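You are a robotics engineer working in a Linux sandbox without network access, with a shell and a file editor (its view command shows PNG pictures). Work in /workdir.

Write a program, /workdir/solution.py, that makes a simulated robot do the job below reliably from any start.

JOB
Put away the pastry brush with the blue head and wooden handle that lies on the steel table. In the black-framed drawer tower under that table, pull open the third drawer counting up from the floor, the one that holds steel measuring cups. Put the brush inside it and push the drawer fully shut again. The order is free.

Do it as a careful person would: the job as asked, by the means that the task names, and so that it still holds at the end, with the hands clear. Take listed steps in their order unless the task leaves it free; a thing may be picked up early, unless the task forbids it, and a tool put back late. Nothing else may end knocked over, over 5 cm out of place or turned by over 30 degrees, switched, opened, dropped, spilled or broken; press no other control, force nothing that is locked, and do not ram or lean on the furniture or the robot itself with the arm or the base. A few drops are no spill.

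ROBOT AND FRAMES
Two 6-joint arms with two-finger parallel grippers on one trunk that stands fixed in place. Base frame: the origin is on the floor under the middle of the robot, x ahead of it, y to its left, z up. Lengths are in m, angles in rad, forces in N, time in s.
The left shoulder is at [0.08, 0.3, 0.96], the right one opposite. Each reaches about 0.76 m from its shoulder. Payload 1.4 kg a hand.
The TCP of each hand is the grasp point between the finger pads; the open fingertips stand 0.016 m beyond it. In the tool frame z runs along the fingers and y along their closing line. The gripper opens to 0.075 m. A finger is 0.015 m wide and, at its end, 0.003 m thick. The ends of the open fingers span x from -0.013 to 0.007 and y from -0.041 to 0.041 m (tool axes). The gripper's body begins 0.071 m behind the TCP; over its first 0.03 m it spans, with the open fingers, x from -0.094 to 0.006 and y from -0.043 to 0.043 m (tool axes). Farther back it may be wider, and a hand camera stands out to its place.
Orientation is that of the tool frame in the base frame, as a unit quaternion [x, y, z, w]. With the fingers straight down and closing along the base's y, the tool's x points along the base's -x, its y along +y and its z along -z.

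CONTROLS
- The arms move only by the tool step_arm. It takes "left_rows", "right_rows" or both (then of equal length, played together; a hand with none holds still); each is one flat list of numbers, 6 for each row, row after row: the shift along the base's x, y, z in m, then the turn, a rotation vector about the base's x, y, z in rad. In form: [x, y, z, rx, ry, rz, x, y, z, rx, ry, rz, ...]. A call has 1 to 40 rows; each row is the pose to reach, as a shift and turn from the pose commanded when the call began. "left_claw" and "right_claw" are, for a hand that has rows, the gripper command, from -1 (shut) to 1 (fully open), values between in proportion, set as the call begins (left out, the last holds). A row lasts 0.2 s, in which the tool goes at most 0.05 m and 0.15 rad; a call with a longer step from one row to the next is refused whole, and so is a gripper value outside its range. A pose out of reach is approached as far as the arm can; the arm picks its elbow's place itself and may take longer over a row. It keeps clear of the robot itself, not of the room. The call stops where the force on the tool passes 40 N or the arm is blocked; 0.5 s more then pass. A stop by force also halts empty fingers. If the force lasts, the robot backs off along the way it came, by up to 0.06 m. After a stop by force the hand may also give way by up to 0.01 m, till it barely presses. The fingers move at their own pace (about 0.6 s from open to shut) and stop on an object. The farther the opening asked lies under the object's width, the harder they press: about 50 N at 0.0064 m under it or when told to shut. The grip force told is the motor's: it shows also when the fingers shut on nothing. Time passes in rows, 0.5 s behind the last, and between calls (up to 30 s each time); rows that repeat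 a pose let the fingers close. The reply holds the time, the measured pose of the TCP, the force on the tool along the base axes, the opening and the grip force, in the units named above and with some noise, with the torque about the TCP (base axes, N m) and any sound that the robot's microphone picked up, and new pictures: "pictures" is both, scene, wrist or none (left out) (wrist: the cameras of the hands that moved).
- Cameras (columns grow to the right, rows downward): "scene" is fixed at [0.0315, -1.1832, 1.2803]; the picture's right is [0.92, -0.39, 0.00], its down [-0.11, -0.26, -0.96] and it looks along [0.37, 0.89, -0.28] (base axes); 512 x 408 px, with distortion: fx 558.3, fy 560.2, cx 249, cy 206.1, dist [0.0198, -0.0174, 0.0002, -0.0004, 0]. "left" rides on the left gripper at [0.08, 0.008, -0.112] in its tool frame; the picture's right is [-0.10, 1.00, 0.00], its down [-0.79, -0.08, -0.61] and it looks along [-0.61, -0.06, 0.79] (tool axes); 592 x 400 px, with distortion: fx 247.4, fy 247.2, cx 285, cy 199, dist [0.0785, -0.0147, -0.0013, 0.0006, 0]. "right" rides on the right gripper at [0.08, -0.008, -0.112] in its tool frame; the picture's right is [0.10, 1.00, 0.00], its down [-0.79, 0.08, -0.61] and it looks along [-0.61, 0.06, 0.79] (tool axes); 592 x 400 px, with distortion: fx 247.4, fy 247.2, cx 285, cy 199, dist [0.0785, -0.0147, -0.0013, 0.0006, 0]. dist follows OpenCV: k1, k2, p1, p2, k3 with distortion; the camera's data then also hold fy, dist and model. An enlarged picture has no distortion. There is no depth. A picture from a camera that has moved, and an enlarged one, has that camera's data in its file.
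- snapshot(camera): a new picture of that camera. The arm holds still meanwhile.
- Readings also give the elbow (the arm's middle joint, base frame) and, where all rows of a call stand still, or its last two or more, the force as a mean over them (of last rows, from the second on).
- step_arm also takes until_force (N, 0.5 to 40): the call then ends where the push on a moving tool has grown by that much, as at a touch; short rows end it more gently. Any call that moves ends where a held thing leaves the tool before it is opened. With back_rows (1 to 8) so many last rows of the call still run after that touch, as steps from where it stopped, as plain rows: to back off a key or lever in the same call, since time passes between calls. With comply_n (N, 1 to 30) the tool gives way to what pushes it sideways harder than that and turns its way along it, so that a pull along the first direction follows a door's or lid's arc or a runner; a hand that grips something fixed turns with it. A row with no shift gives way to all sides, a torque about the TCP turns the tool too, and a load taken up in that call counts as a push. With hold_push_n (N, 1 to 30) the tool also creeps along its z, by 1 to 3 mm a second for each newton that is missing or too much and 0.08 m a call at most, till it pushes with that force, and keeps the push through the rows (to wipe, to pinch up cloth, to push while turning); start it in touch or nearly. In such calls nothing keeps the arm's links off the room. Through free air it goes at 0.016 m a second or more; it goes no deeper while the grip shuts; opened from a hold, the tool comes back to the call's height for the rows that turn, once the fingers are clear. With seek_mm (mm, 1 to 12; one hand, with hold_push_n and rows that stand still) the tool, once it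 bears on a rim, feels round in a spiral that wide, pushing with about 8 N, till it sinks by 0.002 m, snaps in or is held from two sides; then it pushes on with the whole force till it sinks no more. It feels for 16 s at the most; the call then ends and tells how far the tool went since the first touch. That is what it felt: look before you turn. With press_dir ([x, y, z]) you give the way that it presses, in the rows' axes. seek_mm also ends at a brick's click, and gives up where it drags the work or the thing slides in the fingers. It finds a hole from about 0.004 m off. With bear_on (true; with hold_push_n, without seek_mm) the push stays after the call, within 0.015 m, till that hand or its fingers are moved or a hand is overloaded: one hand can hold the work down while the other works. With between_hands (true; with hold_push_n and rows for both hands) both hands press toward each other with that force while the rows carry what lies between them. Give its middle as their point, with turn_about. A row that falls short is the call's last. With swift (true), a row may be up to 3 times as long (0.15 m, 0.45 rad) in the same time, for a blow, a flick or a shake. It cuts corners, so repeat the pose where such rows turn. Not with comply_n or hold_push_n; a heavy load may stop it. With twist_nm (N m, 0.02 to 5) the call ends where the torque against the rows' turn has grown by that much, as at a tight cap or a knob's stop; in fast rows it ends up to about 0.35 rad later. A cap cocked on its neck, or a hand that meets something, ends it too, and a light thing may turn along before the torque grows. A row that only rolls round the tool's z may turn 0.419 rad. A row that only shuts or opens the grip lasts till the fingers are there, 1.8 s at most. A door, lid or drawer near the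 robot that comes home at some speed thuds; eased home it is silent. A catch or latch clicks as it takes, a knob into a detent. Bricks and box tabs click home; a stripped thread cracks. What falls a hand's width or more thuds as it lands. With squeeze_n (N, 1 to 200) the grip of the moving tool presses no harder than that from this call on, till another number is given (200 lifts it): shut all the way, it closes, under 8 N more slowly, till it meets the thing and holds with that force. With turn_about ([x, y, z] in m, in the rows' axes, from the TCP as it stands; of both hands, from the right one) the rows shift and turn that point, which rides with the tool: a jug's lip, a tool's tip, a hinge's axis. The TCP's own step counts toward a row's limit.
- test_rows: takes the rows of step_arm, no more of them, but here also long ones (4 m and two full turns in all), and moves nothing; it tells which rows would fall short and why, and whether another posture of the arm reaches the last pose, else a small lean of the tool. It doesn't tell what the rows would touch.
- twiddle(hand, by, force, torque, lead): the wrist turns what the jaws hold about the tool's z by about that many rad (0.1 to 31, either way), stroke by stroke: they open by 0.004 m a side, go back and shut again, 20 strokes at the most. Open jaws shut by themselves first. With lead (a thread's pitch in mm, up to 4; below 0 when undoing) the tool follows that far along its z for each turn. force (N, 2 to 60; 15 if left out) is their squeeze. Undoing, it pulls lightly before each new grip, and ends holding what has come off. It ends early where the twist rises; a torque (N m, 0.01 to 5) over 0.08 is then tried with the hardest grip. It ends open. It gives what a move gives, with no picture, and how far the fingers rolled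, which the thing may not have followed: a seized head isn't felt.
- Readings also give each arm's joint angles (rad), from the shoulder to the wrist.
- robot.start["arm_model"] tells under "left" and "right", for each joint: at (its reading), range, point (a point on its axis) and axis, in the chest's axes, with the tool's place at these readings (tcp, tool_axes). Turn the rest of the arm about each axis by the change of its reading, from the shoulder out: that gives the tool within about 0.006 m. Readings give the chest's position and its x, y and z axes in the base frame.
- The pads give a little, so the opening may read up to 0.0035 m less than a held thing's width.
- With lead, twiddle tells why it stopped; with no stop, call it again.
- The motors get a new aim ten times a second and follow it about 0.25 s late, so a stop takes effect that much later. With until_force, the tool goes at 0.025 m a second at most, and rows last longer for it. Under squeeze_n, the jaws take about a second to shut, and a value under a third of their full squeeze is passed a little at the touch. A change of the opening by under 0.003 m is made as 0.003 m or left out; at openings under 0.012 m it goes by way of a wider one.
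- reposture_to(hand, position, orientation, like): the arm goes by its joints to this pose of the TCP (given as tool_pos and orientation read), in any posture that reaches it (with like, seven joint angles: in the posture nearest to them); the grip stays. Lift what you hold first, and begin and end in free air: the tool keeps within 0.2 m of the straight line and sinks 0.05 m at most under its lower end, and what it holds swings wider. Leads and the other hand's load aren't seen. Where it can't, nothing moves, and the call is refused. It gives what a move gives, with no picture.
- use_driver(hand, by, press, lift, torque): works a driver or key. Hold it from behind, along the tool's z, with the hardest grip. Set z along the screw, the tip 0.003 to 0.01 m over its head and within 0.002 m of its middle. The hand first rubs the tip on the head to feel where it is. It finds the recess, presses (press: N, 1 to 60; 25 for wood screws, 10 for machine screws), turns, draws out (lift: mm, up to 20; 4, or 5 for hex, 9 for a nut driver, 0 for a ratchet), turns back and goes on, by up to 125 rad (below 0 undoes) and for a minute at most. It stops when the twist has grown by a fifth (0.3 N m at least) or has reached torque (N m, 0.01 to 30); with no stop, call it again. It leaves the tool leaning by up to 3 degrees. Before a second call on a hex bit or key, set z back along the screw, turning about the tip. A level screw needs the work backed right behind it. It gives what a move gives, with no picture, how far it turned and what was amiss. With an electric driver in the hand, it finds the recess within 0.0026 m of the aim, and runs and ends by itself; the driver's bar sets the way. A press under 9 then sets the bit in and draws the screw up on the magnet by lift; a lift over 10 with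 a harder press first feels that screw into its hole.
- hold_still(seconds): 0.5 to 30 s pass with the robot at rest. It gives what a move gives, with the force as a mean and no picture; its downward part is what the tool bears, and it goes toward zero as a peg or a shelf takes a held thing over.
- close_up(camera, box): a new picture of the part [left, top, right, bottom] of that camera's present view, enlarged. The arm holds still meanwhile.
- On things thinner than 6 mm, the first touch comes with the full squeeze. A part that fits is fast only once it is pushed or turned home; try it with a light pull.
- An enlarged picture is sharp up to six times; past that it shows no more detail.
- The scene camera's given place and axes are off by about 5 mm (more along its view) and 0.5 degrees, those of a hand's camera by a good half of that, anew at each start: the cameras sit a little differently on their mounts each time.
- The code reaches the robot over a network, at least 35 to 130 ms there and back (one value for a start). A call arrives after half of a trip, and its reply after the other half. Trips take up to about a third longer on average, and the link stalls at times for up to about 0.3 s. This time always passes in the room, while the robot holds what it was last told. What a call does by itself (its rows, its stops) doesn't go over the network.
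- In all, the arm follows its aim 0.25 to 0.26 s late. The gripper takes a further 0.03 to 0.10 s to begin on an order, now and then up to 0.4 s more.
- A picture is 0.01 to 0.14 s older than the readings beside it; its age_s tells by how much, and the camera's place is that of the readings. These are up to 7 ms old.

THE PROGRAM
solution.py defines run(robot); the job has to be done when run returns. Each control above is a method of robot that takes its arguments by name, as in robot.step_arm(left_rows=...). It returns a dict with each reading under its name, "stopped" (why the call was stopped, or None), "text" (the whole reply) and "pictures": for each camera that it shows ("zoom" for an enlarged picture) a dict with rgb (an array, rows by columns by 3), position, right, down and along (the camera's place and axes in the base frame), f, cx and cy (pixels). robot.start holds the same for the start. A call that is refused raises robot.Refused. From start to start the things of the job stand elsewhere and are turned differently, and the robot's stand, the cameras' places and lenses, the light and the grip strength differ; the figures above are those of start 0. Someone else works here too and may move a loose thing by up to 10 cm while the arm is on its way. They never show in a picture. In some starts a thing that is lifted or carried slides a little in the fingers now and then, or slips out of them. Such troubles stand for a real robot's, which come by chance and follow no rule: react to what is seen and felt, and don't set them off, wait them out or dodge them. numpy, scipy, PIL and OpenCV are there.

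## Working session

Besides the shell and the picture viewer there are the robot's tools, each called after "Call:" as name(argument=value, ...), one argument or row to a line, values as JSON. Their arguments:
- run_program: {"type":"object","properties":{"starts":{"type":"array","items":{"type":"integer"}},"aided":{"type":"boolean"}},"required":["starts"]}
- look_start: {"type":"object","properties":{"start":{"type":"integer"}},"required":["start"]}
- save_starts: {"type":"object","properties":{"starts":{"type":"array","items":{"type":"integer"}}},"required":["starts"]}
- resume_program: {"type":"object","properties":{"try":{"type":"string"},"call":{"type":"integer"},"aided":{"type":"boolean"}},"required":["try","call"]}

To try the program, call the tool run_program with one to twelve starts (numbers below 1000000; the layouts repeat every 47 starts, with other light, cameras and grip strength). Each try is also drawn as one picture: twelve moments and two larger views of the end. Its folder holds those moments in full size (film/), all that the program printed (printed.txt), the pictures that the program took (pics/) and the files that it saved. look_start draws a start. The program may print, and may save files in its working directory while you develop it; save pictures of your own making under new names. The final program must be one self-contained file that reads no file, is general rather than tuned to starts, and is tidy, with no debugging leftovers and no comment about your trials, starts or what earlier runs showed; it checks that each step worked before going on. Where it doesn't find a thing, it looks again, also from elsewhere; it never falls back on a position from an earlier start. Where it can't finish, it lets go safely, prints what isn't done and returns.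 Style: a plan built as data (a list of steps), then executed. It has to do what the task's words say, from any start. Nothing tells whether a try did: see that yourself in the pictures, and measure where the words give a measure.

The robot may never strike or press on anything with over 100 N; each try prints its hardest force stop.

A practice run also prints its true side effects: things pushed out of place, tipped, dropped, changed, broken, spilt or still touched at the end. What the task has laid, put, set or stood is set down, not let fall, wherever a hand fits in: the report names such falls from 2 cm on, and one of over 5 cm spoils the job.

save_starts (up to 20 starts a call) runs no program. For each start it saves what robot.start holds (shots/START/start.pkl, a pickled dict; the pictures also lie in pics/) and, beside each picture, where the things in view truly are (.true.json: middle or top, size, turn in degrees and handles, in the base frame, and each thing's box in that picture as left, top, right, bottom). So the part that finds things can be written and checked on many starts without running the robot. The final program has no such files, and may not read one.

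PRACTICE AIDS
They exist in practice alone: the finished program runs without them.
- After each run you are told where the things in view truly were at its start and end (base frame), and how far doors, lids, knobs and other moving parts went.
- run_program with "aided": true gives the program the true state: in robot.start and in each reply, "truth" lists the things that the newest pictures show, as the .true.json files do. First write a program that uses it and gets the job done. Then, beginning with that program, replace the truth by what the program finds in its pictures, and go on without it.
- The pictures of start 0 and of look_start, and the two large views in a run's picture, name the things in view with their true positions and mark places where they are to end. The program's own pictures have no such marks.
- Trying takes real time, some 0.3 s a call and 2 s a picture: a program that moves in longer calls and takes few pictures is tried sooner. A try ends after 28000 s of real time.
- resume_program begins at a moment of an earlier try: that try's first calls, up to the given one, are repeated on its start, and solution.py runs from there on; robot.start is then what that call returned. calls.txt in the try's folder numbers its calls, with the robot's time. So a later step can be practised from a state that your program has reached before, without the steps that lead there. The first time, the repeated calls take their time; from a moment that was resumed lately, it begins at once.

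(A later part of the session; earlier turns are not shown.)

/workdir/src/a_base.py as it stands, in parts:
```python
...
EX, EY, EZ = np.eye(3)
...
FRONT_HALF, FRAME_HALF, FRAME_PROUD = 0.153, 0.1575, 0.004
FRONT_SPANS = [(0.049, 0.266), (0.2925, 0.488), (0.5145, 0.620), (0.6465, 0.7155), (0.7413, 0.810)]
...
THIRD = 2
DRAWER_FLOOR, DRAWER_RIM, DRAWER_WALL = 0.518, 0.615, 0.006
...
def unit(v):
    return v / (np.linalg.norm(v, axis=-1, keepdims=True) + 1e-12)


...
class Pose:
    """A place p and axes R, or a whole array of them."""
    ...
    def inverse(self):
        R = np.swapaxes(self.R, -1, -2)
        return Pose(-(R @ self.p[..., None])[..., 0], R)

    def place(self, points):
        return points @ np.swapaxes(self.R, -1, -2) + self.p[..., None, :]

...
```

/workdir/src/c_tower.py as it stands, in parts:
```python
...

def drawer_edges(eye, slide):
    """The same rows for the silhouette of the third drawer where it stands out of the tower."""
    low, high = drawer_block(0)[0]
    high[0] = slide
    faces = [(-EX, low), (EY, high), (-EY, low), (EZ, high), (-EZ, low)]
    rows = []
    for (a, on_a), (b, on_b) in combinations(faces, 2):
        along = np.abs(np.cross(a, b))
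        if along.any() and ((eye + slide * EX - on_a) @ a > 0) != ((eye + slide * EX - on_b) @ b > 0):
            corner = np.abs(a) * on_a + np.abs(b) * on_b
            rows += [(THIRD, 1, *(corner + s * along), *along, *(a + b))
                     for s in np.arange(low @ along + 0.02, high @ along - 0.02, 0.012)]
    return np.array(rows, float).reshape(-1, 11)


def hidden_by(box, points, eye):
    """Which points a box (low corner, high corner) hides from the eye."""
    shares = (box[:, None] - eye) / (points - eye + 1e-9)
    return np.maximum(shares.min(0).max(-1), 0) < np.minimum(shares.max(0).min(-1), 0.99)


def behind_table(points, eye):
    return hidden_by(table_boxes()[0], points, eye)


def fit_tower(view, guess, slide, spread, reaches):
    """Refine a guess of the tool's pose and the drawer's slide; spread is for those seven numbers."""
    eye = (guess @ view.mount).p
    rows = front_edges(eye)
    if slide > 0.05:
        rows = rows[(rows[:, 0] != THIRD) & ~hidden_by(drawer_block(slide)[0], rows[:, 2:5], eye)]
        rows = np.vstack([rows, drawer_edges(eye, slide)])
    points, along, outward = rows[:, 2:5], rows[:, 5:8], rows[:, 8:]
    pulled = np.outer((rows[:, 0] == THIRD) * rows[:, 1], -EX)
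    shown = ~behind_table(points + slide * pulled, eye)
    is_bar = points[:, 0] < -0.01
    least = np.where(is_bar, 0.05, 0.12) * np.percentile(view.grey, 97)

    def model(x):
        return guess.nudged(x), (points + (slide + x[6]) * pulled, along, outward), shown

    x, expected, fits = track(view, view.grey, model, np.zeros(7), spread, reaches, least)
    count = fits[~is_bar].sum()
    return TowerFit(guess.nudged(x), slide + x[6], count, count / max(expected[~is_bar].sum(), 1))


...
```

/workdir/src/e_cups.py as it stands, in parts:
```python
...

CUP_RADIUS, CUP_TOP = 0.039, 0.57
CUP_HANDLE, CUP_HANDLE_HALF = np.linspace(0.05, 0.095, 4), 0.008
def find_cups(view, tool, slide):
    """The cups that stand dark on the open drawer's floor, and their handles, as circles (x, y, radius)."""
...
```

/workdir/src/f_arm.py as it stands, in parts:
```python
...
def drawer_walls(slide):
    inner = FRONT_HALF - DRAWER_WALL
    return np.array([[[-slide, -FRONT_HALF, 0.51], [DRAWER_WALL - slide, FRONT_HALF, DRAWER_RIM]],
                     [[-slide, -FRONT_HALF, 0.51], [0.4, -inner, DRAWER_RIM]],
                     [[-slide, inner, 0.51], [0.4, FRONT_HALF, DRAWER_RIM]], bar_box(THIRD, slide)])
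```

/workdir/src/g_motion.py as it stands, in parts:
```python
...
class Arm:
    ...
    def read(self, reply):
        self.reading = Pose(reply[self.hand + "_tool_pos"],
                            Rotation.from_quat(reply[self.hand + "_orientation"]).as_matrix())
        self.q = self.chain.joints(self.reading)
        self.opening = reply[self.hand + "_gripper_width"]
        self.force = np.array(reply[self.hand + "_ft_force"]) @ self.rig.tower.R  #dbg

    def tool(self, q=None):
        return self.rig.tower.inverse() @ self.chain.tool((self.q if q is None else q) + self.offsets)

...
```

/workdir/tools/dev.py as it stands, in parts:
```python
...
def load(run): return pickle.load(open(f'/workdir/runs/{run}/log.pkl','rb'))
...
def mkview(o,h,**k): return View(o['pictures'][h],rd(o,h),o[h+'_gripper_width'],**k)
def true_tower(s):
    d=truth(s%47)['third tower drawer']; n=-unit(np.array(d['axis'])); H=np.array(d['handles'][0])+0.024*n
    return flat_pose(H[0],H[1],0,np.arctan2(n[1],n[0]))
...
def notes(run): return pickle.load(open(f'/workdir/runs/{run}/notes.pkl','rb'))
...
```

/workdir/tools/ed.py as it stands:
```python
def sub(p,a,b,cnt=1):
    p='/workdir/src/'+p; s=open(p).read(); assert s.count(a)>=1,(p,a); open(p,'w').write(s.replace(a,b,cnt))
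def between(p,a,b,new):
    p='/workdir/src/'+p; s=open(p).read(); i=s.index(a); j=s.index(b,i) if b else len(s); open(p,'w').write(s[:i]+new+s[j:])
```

```bash
cd /workdir; cat src/j_fetch.py src/k_place.py src/l_plan.py; cat tools/rec.py
```

```text
# ---------------------------------------------------------------- getting hold of the brush

TABLE_AREA = np.array([[TABLE_FRONT - 0.05, TABLE_RIGHT - 0.1], [0.45, 0.3]])
TIP_RISE = 0.003          # the fingertips meet the table this far above the fitted brush's underside
LOOK_RISE = 0.085


def sight_brush(arm):
    """Look for the brush on the table from where the hand is. Gives whether it was seen."""
    pose = search_brush(arm.look(), arm.tool(), TABLE_TOP, TABLE_AREA, arm.rig.brush)
    note(arm, 'brush', pose)  #dbg
    if pose is not None:
        arm.rig.brush = pose
    return pose is not None


def find_brush(rig):
    """Look over the table from one place after another till the brush is seen."""
    x, y = grid(np.linspace(-0.12, 0.24, 8), np.linspace(-0.31, 0.04, 8))
    points = np.c_[x, y, 0 * x + TABLE_TOP]
    for arm in rig.nearest_first(points):
        for _ in arm.survey(points, [0.35, 0.42, 0.5], 4, lambda p, eye: unit(eye - p)[:, 2] < 0.35, 0.6):
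            if sight_brush(arm):
                return
    raise Trouble("the brush is not to be seen on the table")


def leave_brush(arm):
    """Let go, rise and look where the brush lies now."""
    if arm.grip is not None:
        arm.grip = None
        arm.set_jaws(arm.opening + 0.02)
    low = arm.tool()
    arm.slide_to(arm.raised(low, 0.025), 0.008)
    arm.slide_to(arm.raised(low, LOOK_RISE), 0.015)
    if not sight_brush(arm):
        find_brush(arm.rig)


def hover(arm, grip, opening):
    """Bring the fingers close over their place at the brush. Gives whether the brush still lies as planned."""
    rig, planned = arm.rig, arm.rig.brush
    rig.call_on(arm)
    arm.set_jaws(opening)
    arm.travel(arm.posture(arm.raised(planned @ grip, LOOK_RISE)))
    if not sight_brush(arm):
        find_brush(rig)
        return False
    change = planned.step_to(rig.brush)
    reachable = reach_gap(arm, (rig.brush @ grip).shifted([TIP_RISE * EZ]))[0] > 0
    if np.linalg.norm(change[:2]) > 0.03 or abs(change[5]) > 0.2 or not reachable:
        return False
    arm.settle(arm.raised(rig.brush @ grip, 0.032))
    pose, count, share = fit_brush(arm.look(), arm.tool(), rig.brush, [0.006, 0.006, 0.004, 0.012, 0.012, 0.05])
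    note(arm, 'close', pose, count=count, share=share)  #dbg
    print('  close', count, round(share, 2), brush_match(arm.view, arm.tool(), rig.brush), rig.brush.step_to(pose) * np.repeat([1000, 57.3], 3))  #dbg
    if count > 14 and share > 0.5:
        rig.brush = pose
    elif brush_match(arm.view, arm.tool(), rig.brush) < 0.05:
        leave_brush(arm)
        return False
    return True


def touch_down(arm, tool):
    """Lower the fingertips till they just rest. Gives how far above the table they came to lie."""
    tool = tool.shifted(TIP_RISE * EZ)
    arm.settle(arm.raised(tool, 0.016))
    arm.slide_to(tool.shifted(-0.004 * EZ))
    print('  touch', arm.tool().step_to(tool) * np.repeat([1000, 57.3], 3), arm.force, 'elbow', arm.q[2])  #dbg
    return arm.tool().p[2] - tool.p[2]


def pinch(arm, pinches, k):
    """Pinch the brush where it lies. Gives whether the fingers hold it."""
    grip, opening = pinches.tools[k], pinches.opening[k]
    print(f' pinch {arm.hand} station {pinches.station[k]} pitch/skew/tilt', np.degrees([pinches.pitch[k], pinches.skew[k], pinches.tilt[k]]))  #dbg
    if not hover(arm, grip, opening):
        return False
    if touch_down(arm, arm.rig.brush @ grip) < 0.007:
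        arm.set_jaws(0)
        print('  closed', arm.opening, pinches.width[k])  #dbg
        if 0.6 * pinches.width[k] < arm.opening < opening - 0.008:
            squared = Pose(pinches.station[k] * EX)
            squared = squared @ Pose(np.zeros(3), euler("Z", -pinches.skew[k])) @ squared.inverse()
            arm.grip = squared @ arm.rig.brush.inverse() @ arm.tool()
            arm.rig.taken_at = arm.tool()
            return True
        arm.set_jaws(opening)
    leave_brush(arm)
    return False


def carrying_merit(arm, brushes):
    """For each pose of the brush and each carrying grip, how well it can be both taken and laid down."""
    room = arm.rig.room[arm.hand]
    good = np.flatnonzero(room >= max(r.max() for r in arm.rig.room.values()) - 0.005)
    merits = np.full((len(brushes.p), len(room)), -1.0)
    if len(good):
        gaps = reach_gap(arm, brushes[:, None] @ CARRYING.tools[good])
        merits[:, good] = np.where(gaps > 0.008, room[good] + 0.3 * np.minimum(gaps, 0.03) + 0.02, gaps - 0.008)
    return merits


def shift_brush(arm, head_first):
    """Move the pinched brush low over the table to its edge, where a carrying grip can take it."""
    rig, start = arm.rig, arm.tool()
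    x, y, heading = grid([TABLE_FRONT - 0.012, TABLE_FRONT + 0.015], np.arange(-0.26, 0.07, 0.03),
                         np.radians(np.arange(-50, 61, 10)))
    near_ends = flat_pose(x, y, rig.brush.p[2], heading)
    goals = near_ends @ Pose(0.09 * EX, euler("Z", np.pi * head_first))
    tools = goals @ arm.grip
    tools = tools.shifted(np.outer(start.p[2] - tools.p[:, 2], EZ))
    merits = np.max([carrying_merit(a, goals).max(1) + 0.003 * (a is arm) for a in rig.arms], 0)
    merits -= 0.02 * np.linalg.norm(tools.p - start.p, axis=1)
    merits[goals.p[:, 0] < TABLE_FRONT + 0.045] = -np.inf
    least = min(0.01, arm.body_gap(arm.q, rig.obstacles()) - 0.004)
    for k in np.argsort(-merits)[:np.isfinite(merits).sum()]:
        way = pose_line(start, tools[k])
        if (reach_gap(arm, way).min() > least
                and box_distance(carried(way[3:], arm.hand_balls()), room_boxes()).min() > 0.012):
            print('  shift to', goals[k].p, np.degrees(goals[k].yaw), merits[k])  #dbg
            arm.glide(arm.raised(start, 0.01))
            arm.glide(arm.raised(tools[k], 0.01), 0.012)
            arm.glide(tools[k])
            break
    leave_brush(arm)


def plan_shift(rig):
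    """The best pinch for moving the brush on the table: its merit, the arm and its number."""
    gaps = np.array([reach_gap(arm, rig.brush @ SHIFTING.tools) for arm in rig.arms])
    merits = (1 + 10 * np.minimum(gaps, 0.02) - 0.8 * np.abs(SHIFTING.skew) - 1.5 * np.abs(SHIFTING.tilt)
              - 12 * np.maximum(np.abs(SHIFTING.station) - 0.08, 0))
    merits[gaps < 0.004] = -np.inf
    i, k = np.unravel_index(np.argmax(merits), merits.shape)
    return merits[i, k], rig.arms[i], k


def plan_rake(arm):
    """How best to draw the brush nearer with shut fingers: hooked behind it or, where that is too far, on top of it.

    Gives the merit, the arm, the tool's pose in the brush's frame and the pull.
    """
    brush = arm.rig.brush
    on_top, station, swerve, pitch, roll = grid(
        [0, 1], [-0.078, -0.06, -0.03, 0, 0.03, 0.06, 0.078], np.radians(range(-30, 31, 10)),
        np.radians(np.r_[20:32:2, 32:60:3]), np.radians(range(-90, 91, 15)))
    met = brush.place(np.outer(station, EX))
    away = met - arm.base()
    heading = np.arctan2(away[:, 1], away[:, 0]) + swerve
    way = np.c_[np.cos(heading), np.sin(heading), 0 * heading]
    across = np.abs(np.sin(heading - brush.yaw))
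    beyond = (brush_half_width(station) + 0.012 - 0.006 * across) / np.maximum(across, 0.3) + 0.004
    tips = met + np.where(on_top[:, None], 0.008 * EZ, beyond[:, None] * way)
    tools = tips_at(tips, euler("ZYZ", heading, np.pi / 2 + pitch, roll), 0)
    slope = pitch - 0.31 * np.abs(np.sin(roll))
    follows = 1 / (1 + (across * station / 0.07) ** 2)   # how far the brush's middle comes along
    margins = [(met[:, 0] - 0.025 - TABLE_FRONT, way[:, 0]), (brush.p[0] - 0.05 - TABLE_FRONT, way[:, 0] * follows),
               (met[:, 1] - 0.04 - TABLE_RIGHT, way[:, 1]), (brush.p[1] - 0.04 - TABLE_RIGHT, way[:, 1] * follows),
               (0.06 - met[:, 1], -way[:, 1])]
    pull = np.minimum(np.min([margin / np.maximum(speed, 0.05) for margin, speed in margins], 0), 0.09)
    gaps = reach_gap(arm, tools)
    merit = (np.where(on_top, -0.1, np.minimum(slope, 0.5) * across) + 1.2 * np.abs(station) + 2 * pull
             + np.interp(gaps, [0.003, 0.008, 0.02], [-0.06, 0.02, 0.06]) + 0.7 - np.linalg.norm(away, axis=1))
    merit[(gaps < 0.003) | (pull < 0.03) | (on_top == 0) & ((across < 0.5) | (slope < 0.17))] = -np.inf
    best = np.argmax(merit)
    print(f' rake? {arm.hand} merit {merit[best]:.2f} top {on_top[best]} station {station[best]} pull {pull[best]:.3f} gap {gaps[best]:.3f} across {across[best]:.2f} swerve/pitch/roll', np.degrees([swerve[best], pitch[best], roll[best]]))  #dbg
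    return merit[best], arm, brush.inverse() @ tools[best], -pull[best] * way[best]


def rake_brush(arm, grip, pull):
    if hover(arm, grip, 0.002):
        tool = arm.rig.brush @ grip
        height = touch_down(arm, tool)
        tool = tool.shifted((TIP_RISE + max(height - 0.008, -0.002)) * EZ)
        arm.play(arm.posture(pose_line(tool, tool.shifted(pull)))[1:], 0.008)
        print('  raked', arm.tool().step_to(tool.shifted(pull)) * 1000, arm.force)  #dbg
        leave_brush(arm)


def bring_nearer(rig, failures):
    """Shift or rake the brush toward the table's edge. Gives whether that could be begun as planned."""
    shift_merit, arm, k = plan_shift(rig)
    rake_merit, *rake = max(map(plan_rake, rig.arms), key=lambda plan: plan[0])
    print(' shift merit', shift_merit)  #dbg
    if max(shift_merit, rake_merit) == -np.inf:
        raise Trouble("the brush lies out of reach")
    if rake_merit > shift_merit - 0.15 * failures:
        rake_brush(*rake)
    elif pinch(arm, SHIFTING, k):
        shift_brush(arm, SHIFTING.station[k] > 0)
    else:
        return False
    return True


def put_back(rig):
    """If a hand still holds the brush, lay it down on the table where it was taken."""
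    for arm in rig.arms:
        if arm.grip is not None:
            if arm.tool().p[2] > rig.taken_at.p[2] + 0.02 or arm.tool().p[2] < TABLE_UNDER:
                arm.travel(arm.posture(arm.raised(rig.taken_at, 0.06)))
                arm.slide_to(rig.taken_at)
            leave_brush(arm)


def pick_up_brush(rig):
    """Take the brush with a grip that can lay it down in the drawer, bringing it nearer first where needed."""
    put_back(rig)
    find_brush(rig)
    failures = 0
    for _ in range(14):
        print('brush', rig.brush.p, np.degrees(rig.brush.yaw), truthb(rig))  #dbg
        merits = np.array([carrying_merit(arm, rig.brush[None])[0] for arm in rig.arms])
        i, k = np.unravel_index(np.argmax(merits), merits.shape)
        try:
            if merits[i, k] <= 0:
                failures = 0 if bring_nearer(rig, failures) else failures + 1
            elif pinch(rig.arms[i], CARRYING, k):
                rig.arms[i].glide(rig.arms[i].raised(rig.taken_at, 0.06), 0.008)
                return
        except Slip as slip:
            print("The brush slipped out of the fingers; looking for it again.")
            slip.arm.set_jaws(0.04)
            leave_brush(slip.arm)
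    raise Trouble("the fingers got no good hold of the brush")


# ---------------------------------------------------------------- laying it in the drawer

def inspect_drawer(rig):
    """See that the drawer is open and holds the cups, and work out how much room each grip has beside them."""
    for view, tool in look_into_drawer(rig):
        if rig.slide < OPEN_ENOUGH:
            raise Trouble(f"the drawer is only {rig.slide:.2f} m out")
        cups = find_cups(view, tool, rig.slide)
        if len(cups) < 2:
            continue
        rig.cups = np.vstack(cups)
        print('cups', (rig.cups + [rig.slide, 0, 0])[::5].ravel())  #dbg
        rig.spots = drawer_spots(rig)
        if len(rig.spots):
            for arm in rig.arms:
                rig.room[arm.hand] = np.array([best_placing(arm, CARRYING.tools[k], width, 6)[0]
                                               for k, width in enumerate(CARRYING.width)])
            print({h: np.round(r * 1000).astype(int).tolist() for h, r in rig.room.items()})  #dbg
            return
    raise Trouble("no measuring cups with room beside them are to be seen")


def measure_grip(arm):
    """Fit how the brush sits between the fingers in the last picture. Gives how far its ends have moved."""
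    before, view = arm.grip, arm.view
    for pivot, along in product(np.radians([0, 9, -9, 18, -18, 28, -28, 40, -40]), (0, 0.012, -0.012)):
        guess = Pose(before.p + along * EX, euler("Y", pivot) @ before.R)
        outline = brush_outline((guess @ view.mount).p)
        x, expected, fits = track(view, view.warmth, lambda x: (guess.nudged(x), outline, True), np.zeros(6),
                                  [0.006, 0.002, 0.002, 0.02, 0.06, 0.02], BRUSH_REACHES, 7)
        if fits.sum() >= max(9, 0.75 * expected.sum()):
            arm.grip = guess.nudged(x)
            break
    print('  grip', fits.sum(), expected.sum(), np.degrees(pivot), along, before.step_to(arm.grip) * np.repeat([1000, 57.3], 3), arm.opening, truthb(arm.rig))  #dbg
    note(arm, 'held', arm.tool() @ arm.grip.inverse(), count=fits.sum(), share=fits.sum() / max(expected.sum(), 1))  #dbg
    ends = np.outer([-BRUSH_END, BRUSH_END], EX)
    return np.linalg.norm(before.inverse().place(ends) - arm.grip.inverse().place(ends), axis=1).max()


def lay_brush(rig):
    arm = next(arm for arm in rig.arms if arm.grip is not None)
    arm.look()
    measure_grip(arm)
    for _ in range(4):
        room, tool, up = best_placing(arm, arm.grip, arm.opening, 24)
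        print('place', round(room, 4), (tool @ arm.grip.inverse()).p + [rig.slide, 0, 0], Rotation.from_matrix((tool @ arm.grip.inverse()).R).as_euler('ZYX', True), up)  #dbg
        if room < 0:
            raise Trouble("there is no room for the hand as it holds the brush")
        arm.travel(arm.posture(tool.shifted(DESCENT[-1] * up)))
        tower = sight_tower(arm)
        if measure_grip(arm) < 0.005 and tower is not None:
            break
    tool = tool if tower is None else tower @ tool
    arm.settle(tool.shifted(DESCENT[-1] * up))
    try:
        arm.glide(tool.shifted(0.07 * up), 0.008)
        arm.settle(tool.shifted(0.06 * up))
        arm.glide(tool.shifted(-0.002 * up))
        print('  down', arm.tool().step_to(tool) * np.repeat([1000, 57.3], 3), arm.force, arm.opening)  #dbg
        arm.look(); note(arm, 'down', arm.tool() @ arm.grip.inverse(), plan=(tool.p, tool.R)); print('   ', truthb(rig))  #dbg
        if arm.tool().p[2] > tool.p[2] + 0.015:
            raise Trouble("the hand came to rest above the drawer's floor")
        arm.grip = None
        arm.set_jaws(arm.opening + RELEASE_GAP)
    finally:
        arm.slide_to(tool.shifted((DESCENT[-1] + 0.01) * up), 0.012)


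def check_brush(rig):
    """See that the brush lies in the drawer, low enough for it to shut."""
    if all(arm.grip is None for arm in rig.arms):
        for view, tool in look_into_drawer(rig):
            area = np.array([[-rig.slide, -FRONT_HALF], [0.05, FRONT_HALF]])
            for level in (DRAWER_FLOOR, (DRAWER_FLOOR + CUP_TOP) / 2, CUP_TOP):
                pose = search_brush(view, tool, level, area)
                if pose is not None:
                    print('  inside', level, pose.p + [rig.slide, 0, 0], np.degrees(pose.yaw), truthb(rig))  #dbg
                    rig.stowed = True
                    return
    raise Trouble("the brush is not to be seen in the drawer")


# ---------------------------------------------------------------- the job

def clear_hands(rig):
    rig.call_on(None)


Step = namedtuple("Step", "name action after_trouble")

PLAN = [
    Step("find the drawer tower", find_tower, find_tower),
    Step("pull the third drawer open", open_drawer, open_drawer),
    Step("find room beside the measuring cups", inspect_drawer, open_drawer),
    Step("pick up the brush", pick_up_brush, check_brush),
    Step("lay the brush in the drawer", lay_brush, check_brush),
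    Step("see that the brush lies inside", check_brush, pick_up_brush),
    Step("push the drawer shut", shut_drawer, shut_drawer),
    Step("take the hands away", clear_hands, clear_hands),
]
MOST_TROUBLES = 8


def attempt(rig, name, action):
    """Carry out one step. Gives whether it worked."""
    print('==', name, len(rig.robot.log))  #dbg
    try:
        action(rig)
    except (Trouble, rig.robot.Refused) as trouble:
        print(f"Could not {name}: {trouble}.")
        return False
    return True


def give_up(rig):
    """Leave things safe, and tell what is not done."""
    attempt(rig, "put the brush back on the table", put_back)
    if rig.slide > SHUT_ENOUGH:
        attempt(rig, "push the drawer shut", shut_drawer)
    hands_clear = attempt(rig, "take the hands away", clear_hands)
    for done, lack in ((rig.stowed, "the brush is not in the drawer"),
                       (rig.slide <= SHUT_ENOUGH, "the drawer is not shut"), (hands_clear, "the hands are not clear")):
        if not done:
            print(f"Not done: {lack}.")


def run(robot):
    rig = Rig(robot)
    actions = [step.action for step in PLAN]
    at, troubles = 0, 0
    while at < len(PLAN):
        step = PLAN[at]
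        if attempt(rig, step.name, step.action):
            at += 1
            continue
        troubles += 1
        if troubles == MOST_TROUBLES:
            return give_up(rig)
        at = actions.index(step.after_trouble)
    print("The brush is in the third drawer, and the drawer is shut.")


# ---- practice recorder (not part of the final program)
import pickle as _pickle
class _Recorder:
    def __init__(s, robot):
        s._r = robot; s.start = robot.start; s.Refused = robot.Refused; s.log = [('start', {}, robot.start)]; s.notes = []
    def __getattr__(s, name):
        f = getattr(s._r, name)
        def call(**k):
            o = f(**k); s.log.append((name, k, o)); return o
        return call
def note(arm, tag, pose, **k):
    r = arm.rig.robot; t = arm.tool()
    r.notes.append(dict(i=len(r.log) - 1, tag=tag, hand=arm.hand, tool=(t.p, t.R), tower=(arm.rig.tower.p, arm.rig.tower.R), off=arm.offsets.copy(), slide=arm.rig.slide, pose=None if pose is None else (pose.p, pose.R), **k))
def truthb(rig):
    b = [t for o in rig.robot.log for t in o[2].get('truth', []) if t['name'] == 'pastry brush']
    if not b: return ''
    b = b[-1]; return 'true', (rig.tower.inverse() @ Pose(b['centre'])).p, round(b['yaw'] - np.degrees(rig.tower.yaw)), b['tilt']
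_run = run
def run(robot):
    np.set_printoptions(precision=4, suppress=True, linewidth=170)
    r = _Recorder(robot)
    try: _run(r)
    finally:
        _pickle.dump(r.log, open('log.pkl', 'wb')); _pickle.dump(r.notes, open('notes.pkl', 'wb'))
```

```bash
cd /workdir/tools; ls; cat dev.py dviews.py ba4.py t_cups.py notes.py calls.py ed.py; ls ../runs | tail -30
```

```text
aik.py
ba.py
ba2.py
ba3.py
ba4.py
build.sh
calls.py
cam.py
dev.py
dv.pkl
dv2.pkl
dviews.py
ed.py
kin.py
mont.py
notes.py
pics.py
pl.pkl
pullplan.py
rec.py
show.py
t_aim.py
t_aim2.py
t_arm.py
t_brush.py
t_cov.py
t_cups.py
t_dec.py
t_dv.py
t_err.py
t_hand.py
t_list.py
t_pl.py
t_pl2.py
t_place.py
t_reach.py
t_rect.py
t_route.py
t_stroke.py
t_stroke2.py
t_tower.py
tab.py
xlib.py
import sys,glob,pickle,json,time
sys.path.insert(0,'/workdir/tools')
for f in sorted(glob.glob('/workdir/src/*.py')): exec(compile(open(f).read(),f,'exec'),globals())
def note(*a,**k): pass
def truthb(r): return ''
np.set_printoptions(precision=3,suppress=True,linewidth=170)
from aik import truth
from mont import mont
def shot(s): return pickle.load(open(f'/workdir/shots/{s}/start.pkl','rb'))
def load(run): return pickle.load(open(f'/workdir/runs/{run}/log.pkl','rb'))
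def rd(o,h): return Pose(o[h+'_tool_pos'],Rotation.from_quat(o[h+'_orientation']).as_matrix())
def mkview(o,h,**k): return View(o['pictures'][h],rd(o,h),o[h+'_gripper_width'],**k)
def true_tower(s):
    d=truth(s%47)['third tower drawer']; n=-unit(np.array(d['axis'])); H=np.array(d['handles'][0])+0.024*n
    return flat_pose(H[0],H[1],0,np.arctan2(n[1],n[0]))
def draw(view,pts,tool,im=None,col=(0,0,255)):
    if im is None: im=view.rgb[...,::-1].copy()
    for u in view.project(pts,tool):
        if np.abs(u).max()<2000: cv2.circle(im,(int(u[0]*16),int(u[1]*16)),14,col,-1,cv2.LINE_AA,4)
    return im
class Fake:
    def __init__(s,start): s.start=start
def notes(run): return pickle.load(open(f'/workdir/runs/{run}/notes.pkl','rb'))
def calibrated(run,upto=None):
    """replays the tower sightings of a run"""
    L=load(run); rig=Rig(Fake(L[0][2]))
    for a in rig.arms:
        f=search_tower(a.view)
        if f: rig.sighted(a,f[0])
    for n in notes(run):
        if n['tag']=='tower':
            a=at(rig,L,n['i'],n['hand']); f=fit_tower(a.view,a.tool(),0,[0.015]*3+[0.04]*3+[1e-4],(14,10,8,6,4,3,2))
            if f[3]>0.6: rig.sighted(a,f[0])
    return rig,L
def at(rig,L,i,hand):
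    a=[a for a in rig.arms if a.hand==hand][0]; a.read(L[i][2]); a.view=View(L[i][2]['pictures'][hand],a.reading,a.opening); return a
def true_brush(s):
    b=truth(s%47)['pastry brush']; return true_tower(s).inverse()@flat_pose(*b['centre'][:2],0.9,np.radians(b['yaw']))
from dev import *
import os
def dviews():
    if os.path.exists('dv2.pkl'): return pickle.load(open('dv2.pkl','rb'))
    out=[]
    for d in sorted(glob.glob('/workdir/runs/01[3-9]*')+glob.glob('/workdir/runs/0[2-9]*')):
        r=d.split('/')[-1]
        if not os.path.exists(d+'/notes.pkl'): continue
        L=load(r); k=0; N=notes(r); held={n['i'] for n in N if n['tag']=='held'}
        for n in N:
            if n['tag']=='tower' and n.get('fslide',0)>0.2 and n['share']>=0.6:
                o=L[n['i']][2]; k+=1
                if k>7: break
                tr=[t['now'] for t in o.get('truth',[]) if t['name']=='third tower drawer']
                if not tr: continue
                n['true']=tr[0]; n['held']=n['i'] in held
                out.append((r,n,{'pictures':{n['hand']:o['pictures'][n['hand']]},**{a:b for a,b in o.items() if a.startswith(n['hand']) or a=='truth'}}))
    pickle.dump(out,open('dv2.pkl','wb')); return out
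from dviews import *
from scipy.optimize import least_squares
from scipy.sparse import lil_matrix
V=[(r,n,mkview(o,n['hand'])) for r,n,o in dviews()]; print(len(V))
names='rim half_top bottom half_bot r_vert r_bot r_rim x_top x_bot cup_r_top cup_r_bot'.split()
S0=np.array([0.615,0.153,0.5145,0.153,0.004,0.004,0.001,0,0,0.039,0.037])
def dedges(eye,slide,S):
    rim,ht,bot,hb,rv_,rb,rr,xt,xb,c1,c0=S
    e=eye+slide*EX; rows=[]
    low,high=np.array([0,-0.153,0.5145]),np.array([slide,0.153,0.615])
    faces=[(-EX,low),(EY,high),(-EY,low),(EZ,high),(-EZ,low)]
    for (a,oa),(b,ob) in combinations(faces,2):
        al=np.abs(np.cross(a,b))
        if al.any() and ((e-oa)@a>0)!=((e-ob)@b>0):
            c=np.abs(a)*oa+np.abs(b)*ob
            for s in np.arange(low@al+0.02,high@al-0.02,0.012):
                p=c+s*al; w=(p[2]-0.5145)/0.1005
                p=np.array([p[0]+(xb+(xt-xb)*w)*(al[0]==0),p[1]*((hb+(ht-hb)*w)/0.153 if al[1]==0 else 1),bot+(rim-bot)*w])
                nn=unit(np.cross(al,p-e)); nn*=np.sign(nn@(a+b))
                r=rv_ if al[2] else (rr if w>0.5 else rb)
                rows.append((*(p+r*(nn-a-b)),*al,*nn,0 if al[2] else (1 if w>0.5 else 2)))
    for cx,cy in ((0.104,0.054),(0.124,-0.0776)):
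        for t in np.linspace(0,2*np.pi,16,endpoint=False):
            d=np.array([np.cos(t),np.sin(t),0]); c=np.array([cx,cy,0]); near=d@(e-c)>0.039
            p=c+(c0*d+0.518*EZ if near else c1*d+0.571*EZ)
            if abs(wrap(t-0.15))>0.4 and not hidden_by(np.array([[-0.001,-0.153,0.51],[0.006,0.153,0.615]]),p[None],e)[0]: rows.append((*p,*np.cross(EZ,d),*-d,3))
    rows=np.array(rows); rows[:,0]-=slide; return rows
def outline(v,t,sl,S,eye):
    rows=front_edges(eye); rows=rows[(rows[:,0]!=THIRD)&~hidden_by(drawer_block(sl)[0],rows[:,2:5],eye)&(rows[:,2]>-0.01)]
    rows=np.vstack([np.c_[rows[:,2:],np.full(len(rows),4)],dedges(eye,sl,S)]); return rows
T=[Pose(*n['fit']).shifted((n['fslide']-n['true'])*EX*(not n['held'])) for r,n,v in V]; S=S0.copy()
for reach in (12,8,5,4,3,3):
    D=[]
    for (r,n,v),t in zip(V,T):
        eye=(t@v.mount).p; rows=outline(v,t,n['true'],S,eye); f,nn,h=v.edges(v.grey,(rows[:,:3],rows[:,3:6],rows[:,6:9]),t,reach)
        ex=~behind_table(rows[:,:3],eye)&v.shows(v.project(rows[:,:3],t)); u=ex&(h>0.12*np.percentile(v.grey,97))&v.shows(f)
        J=np.stack([(outline(v,t,n['true'],S+1e-5*e,eye)[u,:3]-rows[u,:3])/1e-5 for e in np.eye(len(S))],-1)
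        D.append((rows[u,:3],J,f[u],nn[u],rows[u,9],rows[ex,9]))
    def res(x,split=False):
        out=[np.sum((v.project(P+J@x[:len(S)],t.nudged(x[len(S)+6*i:][:6]))-f)*nn,1) for i,((r,n,v),t,(P,J,f,nn,_,_)) in enumerate(zip(V,T,D))]
        return out if split else np.concatenate(out+[(S+x[:len(S)]-S0)/0.01,x[len(S):]/0.05])
    N=len(S)+6*len(V); m=len(res(np.zeros(N))); sp=lil_matrix((m,N),dtype=int); k=0
    for i,d in enumerate(D): sp[k:k+len(d[0]),:len(S)]=1; sp[k:k+len(d[0]),len(S)+6*i:len(S)+6*i+6]=1; k+=len(d[0])
    for j in range(N): sp[k+j,j]=1
    x=least_squares(res,np.zeros(N),jac_sparsity=sp,loss='cauchy',f_scale=max(0.7,reach/4),x_scale=0.01,max_nfev=25).x
    R=np.concatenate(res(x,True)); K=np.concatenate([d[4] for d in D]); E=np.concatenate([d[5] for d in D])
    S=S+x[:len(S)]; T=[t.nudged(x[len(S)+6*i:][:6]) for i,t in enumerate(T)]
    print(reach,dict(zip(names,S.round(4).tolist())),[(k,int((E==k).sum()),round((np.abs(R[K==k])<1.5).sum()/max((E==k).sum(),1),2)) for k in range(5)])
pickle.dump([(t.p,t.R) for t in T],open('dv_poses.pkl','wb'))
for (r,n,v),t in zip(V,T): print(r,n['i'],n['held'],'%.4f %.4f'%(n['fslide'],n['true']),Pose(*n['fit']).step_to(t)*np.repeat([1000,57.3],3))
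from dev import *
import os
def drawer_views():
    if os.path.exists('dv.pkl'): return pickle.load(open('dv.pkl','rb'))
    out=[]
    for d in sorted(glob.glob('/workdir/runs/01[1-9]*')+glob.glob('/workdir/runs/0[2-9]*')):
        r=d.split('/')[-1]
        if not os.path.exists(d+'/notes.pkl'): continue
        L=load(r); k=0
        for n in notes(r):
            if n['tag']=='tower' and n.get('fslide',0)>0.2 and n['share']>=0.7 and L[n['i']][2][n['hand']+'_gripper_width']>0.07:
                o=L[n['i']][2]; k+=1
                if k>5: break
                out.append((r,n,{'pictures':{n['hand']:o['pictures'][n['hand']]},**{a:b for a,b in o.items() if a.startswith(n['hand']) or a=='truth'}}))
    pickle.dump(out,open('dv.pkl','wb')); return out
if __name__=='__main__':
  ims=[];lab=[]
  for r,n,o in drawer_views():
    v=mkview(o,n['hand']); t=Pose(*n['fit']); sl=n['fslide']; t0=time.time()
    c=np.array(find_cups(v,t,sl)).reshape(-1,3); print(r,n['i'],'%.3f'%sl,(c+[sl,0,0])[::5,:2].ravel(),'%.2fs'%(time.time()-t0))
    im=v.rgb[...,::-1].copy()
    for x,y,rr in c:
        a=np.linspace(0,6.28,24 if rr>0.02 else 6); im=draw(v,np.c_[x+rr*np.cos(a),y+rr*np.sin(a),0*a+CUP_TOP],t,im)
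    u=v.project(np.array([[0.13-sl,0,0.55]]),t)[0].astype(int); x0=np.clip(u[0]-150,0,292); y0=np.clip(u[1]-130,0,140)
    ims.append(im[y0:y0+260,x0:x0+300]); lab.append(f"{r[1:3]}/{r[9:]}:{n['i']}")
  mont(ims,'/workdir/view/a.png',6,0.9,lab)
from dev import *
# usage: notes.py cols scale tags run[:from[:to]] ...
ims=[];lab=[];tags=sys.argv[3].split(',')
for arg in sys.argv[4:]:
    r,*k=arg.split(':'); L=load(r); lo=int(k[0]) if k else 0; hi=int(k[1]) if len(k)>1 else 10**6
    for n in notes(r):
        if (n['tag'] in tags or tags==['all']) and lo<=n['i']<=hi:
            v=mkview(L[n['i']][2],n['hand']); t=Pose(*n['tool']); im=v.rgb[...,::-1].copy(); extra=''
            if n.get('pose') is not None:
                B=Pose(*n['pose']); rel=B.inverse()@t; im=draw(v,brush_outline((rel@v.mount).p)[0],rel,im); extra=' z%.3f'%B.p[2]
            if n['tag']=='tower':
                t=Pose(*n['fit']); eye=(t@v.mount).p; rows=front_edges(eye); sl=n['fslide']
                if sl>0.05: rows=np.vstack([rows[(rows[:,0]!=THIRD)&~hidden_by(drawer_block(sl)[0],rows[:,2:5],eye)],drawer_edges(eye,sl)])
                P=rows[:,2:5]+sl*np.outer((rows[:,0]==THIRD)*rows[:,1],-EX); im=draw(v,P[~behind_table(P,eye)],t,im)
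            if 'count' in n: extra+=' %d %.2f'%(n['count'],n['share'])
            ims.append(im); lab.append(f"{r[9:]}:{n['i']} {n['hand'][0]} {n['tag']}"+extra)
mont(ims,'/workdir/view/a.png',int(sys.argv[1]),float(sys.argv[2]),lab)
from dev import *
r,lo,hi=sys.argv[1],int(sys.argv[2]),int(sys.argv[3]); L=load(r)
for i in range(lo,min(hi+1,len(L))):
    n,k,o=L[i]; h='left' if 'left_rows' in k else 'right'; rows=np.array(k.get(h+'_rows',[0]*6)).reshape(-1,6)
    print(i,h[0],'t%.1f'%o['t'],len(rows),'last',np.round(rows[-1]*1000).astype(int),{a:b for a,b in k.items() if 'rows' not in a},'pos',np.array(o[h+'_tool_pos']),'q',np.array(o[h+'_joint angles'])[MOVING_JOINTS],'F',o[h+'_ft_force'],'w',o[h+'_gripper_width'],o[h+'_grip_force'],(o['stopped'] or '')[:60], o.get('sound',''))
def sub(p,a,b,cnt=1):
    p='/workdir/src/'+p; s=open(p).read(); assert s.count(a)>=1,(p,a); open(p,'w').write(s.replace(a,b,cnt))
def between(p,a,b,new):
    p='/workdir/src/'+p; s=open(p).read(); i=s.index(a); j=s.index(b,i) if b else len(s); open(p,'w').write(s[:i]+new+s[j:])
008_start8
009_start47
009_start50
009_start54
009_start56
010_start50
010_start51
010_start56
011_start50
011_start56
012_start47
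012_start50
012_start51
012_start52
013_start47
013_start51
013_start52
013_start72
013_start80
013_start82
014_start52
014_start54
014_start72
014_start82
015_start119
015_start50
015_start67
015_start74
015_start77
015_start81
```

```bash
cd /workdir; cp -r src old/src_015; cd tools; cat > /tmp/e1.py <<'EOF'
from ed import *
between('c_tower.py','def drawer_edges','def hidden_by','''def drawer_edges(eye, slide):
    """The same rows for the silhouette of the third drawer where it stands out; all but its rim is rounded."""
    low, high = np.array([-0.002, -FRONT_HALF, FRONT_SPANS[THIRD][0]]), np.array([slide, FRONT_HALF, DRAWER_RIM])
    faces = [(-EX, low), (EY, high), (-EY, low), (EZ, high), (-EZ, low)]
    eye, rows = eye + slide * EX, []
    for (a, on_a), (b, on_b) in combinations(faces, 2):
        along = np.abs(np.cross(a, b))
        if along.any() and ((eye - on_a) @ a > 0) != ((eye - on_b) @ b > 0):
            corner = np.abs(a) * on_a + np.abs(b) * on_b
            normal = unit(np.cross(along, corner - eye))
            normal *= np.sign(normal @ (a + b))
            corner += (0 if (a + b)[2] > 0 else 0.005) * (normal - a - b)
            rows += [(THIRD, 1, *(corner + s * along), *along, *normal)
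                     for s in np.arange(low @ along + 0.02, high @ along - 0.02, 0.012)]
    return np.array(rows, float).reshape(-1, 11)


def cup_edges(eye, slide, cups):
    """The same rows for the silhouettes of the cups' bowls in the open drawer."""
    rows = []
    for (x, y, radius), angle in product(cups, np.radians(range(0, 360, 18))):
        if radius == CUP_RADIUS:
            out = np.array([np.cos(angle), np.sin(angle), 0])
            radius, z = (CUP_FOOT, DRAWER_FLOOR) if out @ (eye - [x, y, 0]) > radius else (radius, CUP_TOP)
            point = [x, y, z] + radius * out
            if not any(hidden_by(wall, point, eye) for wall in drawer_walls(slide)):
                rows.append((THIRD, 1, *(point + slide * EX), *np.cross(EZ, out), *-out))
    return np.array(rows, float).reshape(-1, 11)


''')
sub('c_tower.py','''    shares = (box[:, None] - eye) / (points - eye + 1e-9)
    return np.maximum(shares.min(0).max(-1), 0) < np.minimum(shares.max(0).min(-1), 0.99)''','''    shares = np.array([(corner - eye) / (points - eye + 1e-9) for corner in box])
    return np.maximum(shares.min(0).max(-1), 0) < np.minimum(shares.max(0).min(-1), 0.99)''')
sub('c_tower.py','def fit_tower(view, guess, slide, spread, reaches):','def fit_tower(view, guess, slide, spread, reaches, cups=()):')
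sub('c_tower.py','rows = np.vstack([rows, drawer_edges(eye, slide)])','rows = np.vstack([rows, drawer_edges(eye, slide), cup_edges(eye, slide, cups)])')
sub('e_cups.py','CUP_RADIUS, CUP_TOP = 0.039, 0.57','CUP_RADIUS, CUP_FOOT, CUP_TOP = 0.038, 0.034, 0.571')
EOF
PYTHONPATH=. python /tmp/e1.py
cat > t_land.py <<'EOF'
from dev import *
import importlib,types
old={}
for f in sorted(glob.glob('/workdir/old/src_015/*.py')): exec(compile(open(f).read(),f,'exec'),old)
import os
def collect():
    out=[]
    for d in sorted(glob.glob('/workdir/runs/01[3-9]*')+glob.glob('/workdir/runs/0[2-9]*')):
        r=d.split('/')[-1]
        if not os.path.exists(d+'/notes.pkl'): continue
        L=load(r); N=notes(r); held={n['i']:n for n in N if n['tag']=='held'}
        sl=lambda o,h:{'pictures':{h:o['pictures'][h]},**{a:b for a,b in o.items() if a.startswith(h) or a=='truth'}}
        ins=[n for n in N if n['tag']=='tower' and n.get('fslide',0)>0.2 and n['share']>=0.7 and n['i'] not in held]
        pl=[n for n in N if n['tag']=='tower' and n['i'] in held][:4]
        if ins and pl: out.append((r,(ins[0],sl(L[ins[0]['i']][2],ins[0]['hand'])),[(n,held[n['i']],sl(L[n['i']][2],n['hand'])) for n in pl]))
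    return out
if not os.path.exists('land.pkl'): pickle.dump(collect(),open('land.pkl','wb'))
D=pickle.load(open('land.pkl','rb'))
RE=[14,10,8,6,4,3,2]; E=[]
for r,(n,o),pl in D:
    s=int(r.split('start')[1]); TT=true_tower(s)
    v=mkview(o,n['hand']); sp=np.r_[[0.01]*3,[0.04]*3,0.01]
    f0=old['fit_tower'](v,Pose(*n['tool']),n['slide'],sp,RE); f1=fit_tower(v,Pose(*n['tool']),n['slide'],sp,RE)
    tr=[t['now'] for t in o['truth'] if t['name']=='third tower drawer'][0]
    cups=np.vstack(find_cups(v,f1.tool,f1.slide))
    print(r,'inspect old %.2f %.4f new %.2f %.4f true %.4f'%(f0.share,f0.slide,f1.share,f1.slide,tr),(cups[cups[:,2]>0.02]+[f1.slide,0,0])[:,:2].ravel())
    for n,h,o in pl:
        v=mkview(o,n['hand']); sp[6]=1e-4; grip=Pose(*h['pose']).inverse()@Pose(*h['tool'])
        b=[t for t in o['truth'] if t['name']=='pastry brush']; d=[t['now'] for t in o['truth'] if t['name']=='third tower drawer']
        if not b or not d: continue
        tb=(TT.inverse()@Pose(b[0]['centre'])).p+d[0]*EX
        fs=[old['fit_tower'](v,Pose(*n['tool']),f0.slide,sp,RE),fit_tower(v,Pose(*n['tool']),f1.slide,sp,RE),fit_tower(v,Pose(*n['tool']),f1.slide,sp,RE,cups)]
        e=[((f.tool@grip.inverse()).place(np.array([[0,0,0.0055]]))[0]+f.slide*EX-tb)*1000 for f in fs]; E.append(e)
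        print('   ',n['i'],*['| %d %.2f %s'%(f.count,f.share,np.round(x).astype(int)) for f,x in zip(fs,e)])
E=np.array(E); print(E.mean(0),E.std(0),sep='\n')
EOF
python t_land.py
```

```text
013_start47 inspect old 0.91 0.2555 new 0.92 0.2554 true 0.2639 [ 0.103  0.055  0.124 -0.077]
    46 | 46 0.94 [-8  1 -4] | 48 0.94 [-8  1 -4] | 73 0.87 [ 0  1 -3]
013_start51 inspect old 0.81 0.2581 new 0.80 0.2585 true 0.2631 [ 0.104  0.055  0.123 -0.076]
    63 | 39 0.80 [-2  1 -4] | 40 0.82 [-1  1 -4] | 70 0.79 [ 1  3 -4]
013_start52 inspect old 0.76 0.2644 new 0.78 0.2641 true 0.2649 [ 0.127 -0.075  0.106  0.054]
    54 | 52 0.60 [ 16  31 -14] | 53 0.60 [ 17  27 -14] | 71 0.57 [ 16  13 -14]
013_start80 inspect old 1.00 0.2596 new 1.00 0.2597 true 0.2666 [ 0.104  0.055  0.124 -0.076]
    108 | 46 1.00 [-9  1 -2] | 46 1.00 [-9  1 -2] | 71 0.82 [-1  3 -2]
014_start52 inspect old 0.84 0.2694 new 0.84 0.2689 true 0.2687 [ 0.128 -0.076  0.106  0.054]
    68 | 35 0.69 [ 30   0 -11] | 35 0.67 [ 31   0 -11] | 61 0.66 [ 23   2 -10]
    70 | 31 0.72 [ 31   4 -10] | 29 0.69 [ 30   4 -10] | 64 0.76 [ 24   3 -10]
014_start54 inspect old 0.86 0.2590 new 0.83 0.2594 true 0.2643 [ 0.123 -0.077  0.103  0.056]
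    78 | 44 0.83 [ 3  2 -4] | 44 0.83 [ 4  2 -4] | 66 0.74 [ 2  2 -4]
014_start72 inspect old 0.73 0.2670 new 0.81 0.2673 true 0.2656 [ 0.105  0.056  0.127 -0.076]
    78 | 47 0.98 [ 3  3 -3] | 49 0.98 [ 4  3 -3] | 70 0.81 [ 5  4 -3]
014_start82 inspect old 0.85 0.2590 new 0.87 0.2600 true 0.2668 [ 0.124 -0.076  0.105  0.054]
    79 | 44 1.00 [ 25   6 -11] | 44 1.00 [ 25   6 -11] | 72 0.86 [ 25   4 -11]
015_start119 inspect old 0.80 0.2545 new 0.82 0.2533 true 0.2523 [ 0.128 -0.074  0.105  0.055]
    85 | 48 0.98 [ 4  5 -4] | 48 0.98 [ 3  5 -4] | 68 0.77 [ 4  6 -3]
015_start50 inspect old 0.98 0.2573 new 1.00 0.2573 true 0.2661 [ 0.105  0.055  0.124 -0.075]
    74 | 46 0.90 [ 6  0 -7] | 45 0.94 [13 -2 -8] | 72 0.83 [ 7  4 -6]
    76 | 46 0.88 [ 8  0 -8] | 46 0.87 [ 8  0 -8] | 68 0.77 [ 9  4 -7]
015_start67 inspect old 0.75 0.2613 new 0.78 0.2619 true 0.2699 [ 0.124 -0.077  0.104  0.056]
    60 | 50 0.94 [-7 -2 -3] | 49 0.94 [-7 -2 -3] | 69 0.77 [-1 -1 -3]
015_start74 inspect old 0.77 0.2569 new 0.76 0.2577 true 0.2630 [ 0.106  0.055  0.124 -0.076]
    74 | 38 0.79 [15 -2 -5] | 37 0.79 [16 -2 -5] | 71 0.81 [11  1 -5]
    76 | 37 0.84 [ 22  -1 -12] | 35 0.81 [ 22  -1 -12] | 71 0.83 [ 18   1 -11]
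    78 | 38 0.73 [ 31   0 -10] | 39 0.74 [ 32   0 -10] | 67 0.72 [25  3 -8]
    80 | 53 0.84 [ 11   4 -11] | 53 0.84 [ 11   4 -11] | 84 0.82 [ 11   4 -10]
015_start77 inspect old 0.71 0.2630 new 0.71 0.2636 true 0.2687 [ 0.102  0.056  0.123 -0.076]
    83 | 33 0.67 [-3  0 -1] | 33 0.69 [-3  0 -1] | 57 0.68 [-3  1  0]
    85 | 31 0.67 [-3  0 -2] | 32 0.70 [-3  0 -2] | 58 0.70 [-3  2 -1]
    87 | 31 0.66 [-2 -1 -2] | 29 0.63 [-2 -1 -2] | 53 0.65 [-2  1 -1]
    89 | 35 0.71 [-2 -1 -2] | 32 0.67 [-2 -1 -2] | 57 0.66 [-2  1 -1]
015_start81 inspect old 0.91 0.2625 new 0.96 0.2592 true 0.2620 [ 0.109  0.054  0.126 -0.077]
    77 | 45 0.96 [17  9 -5] | 46 0.98 [17  7 -6] | 67 0.81 [18  2 -6]
    79 | 43 0.93 [ 8 -1 -9] | 46 0.98 [ 8  0 -9] | 63 0.78 [10  3 -8]
    81 | 39 0.93 [14  3 -6] | 43 0.86 [ 5  8 -5] | 72 0.87 [ 9  1 -6]
    83 | 38 1.00 [19  4 -9] | 39 1.00 [15  4 -9] | 70 0.90 [ 14   1 -10]
[[ 9.165  2.66  -6.413]
 [ 9.051  2.494 -6.39 ]
 [ 8.802  2.724 -5.927]]
[[12.27   6.369  3.68 ]
 [12.224  5.652  3.646]
 [ 9.266  2.514  3.777]]
```

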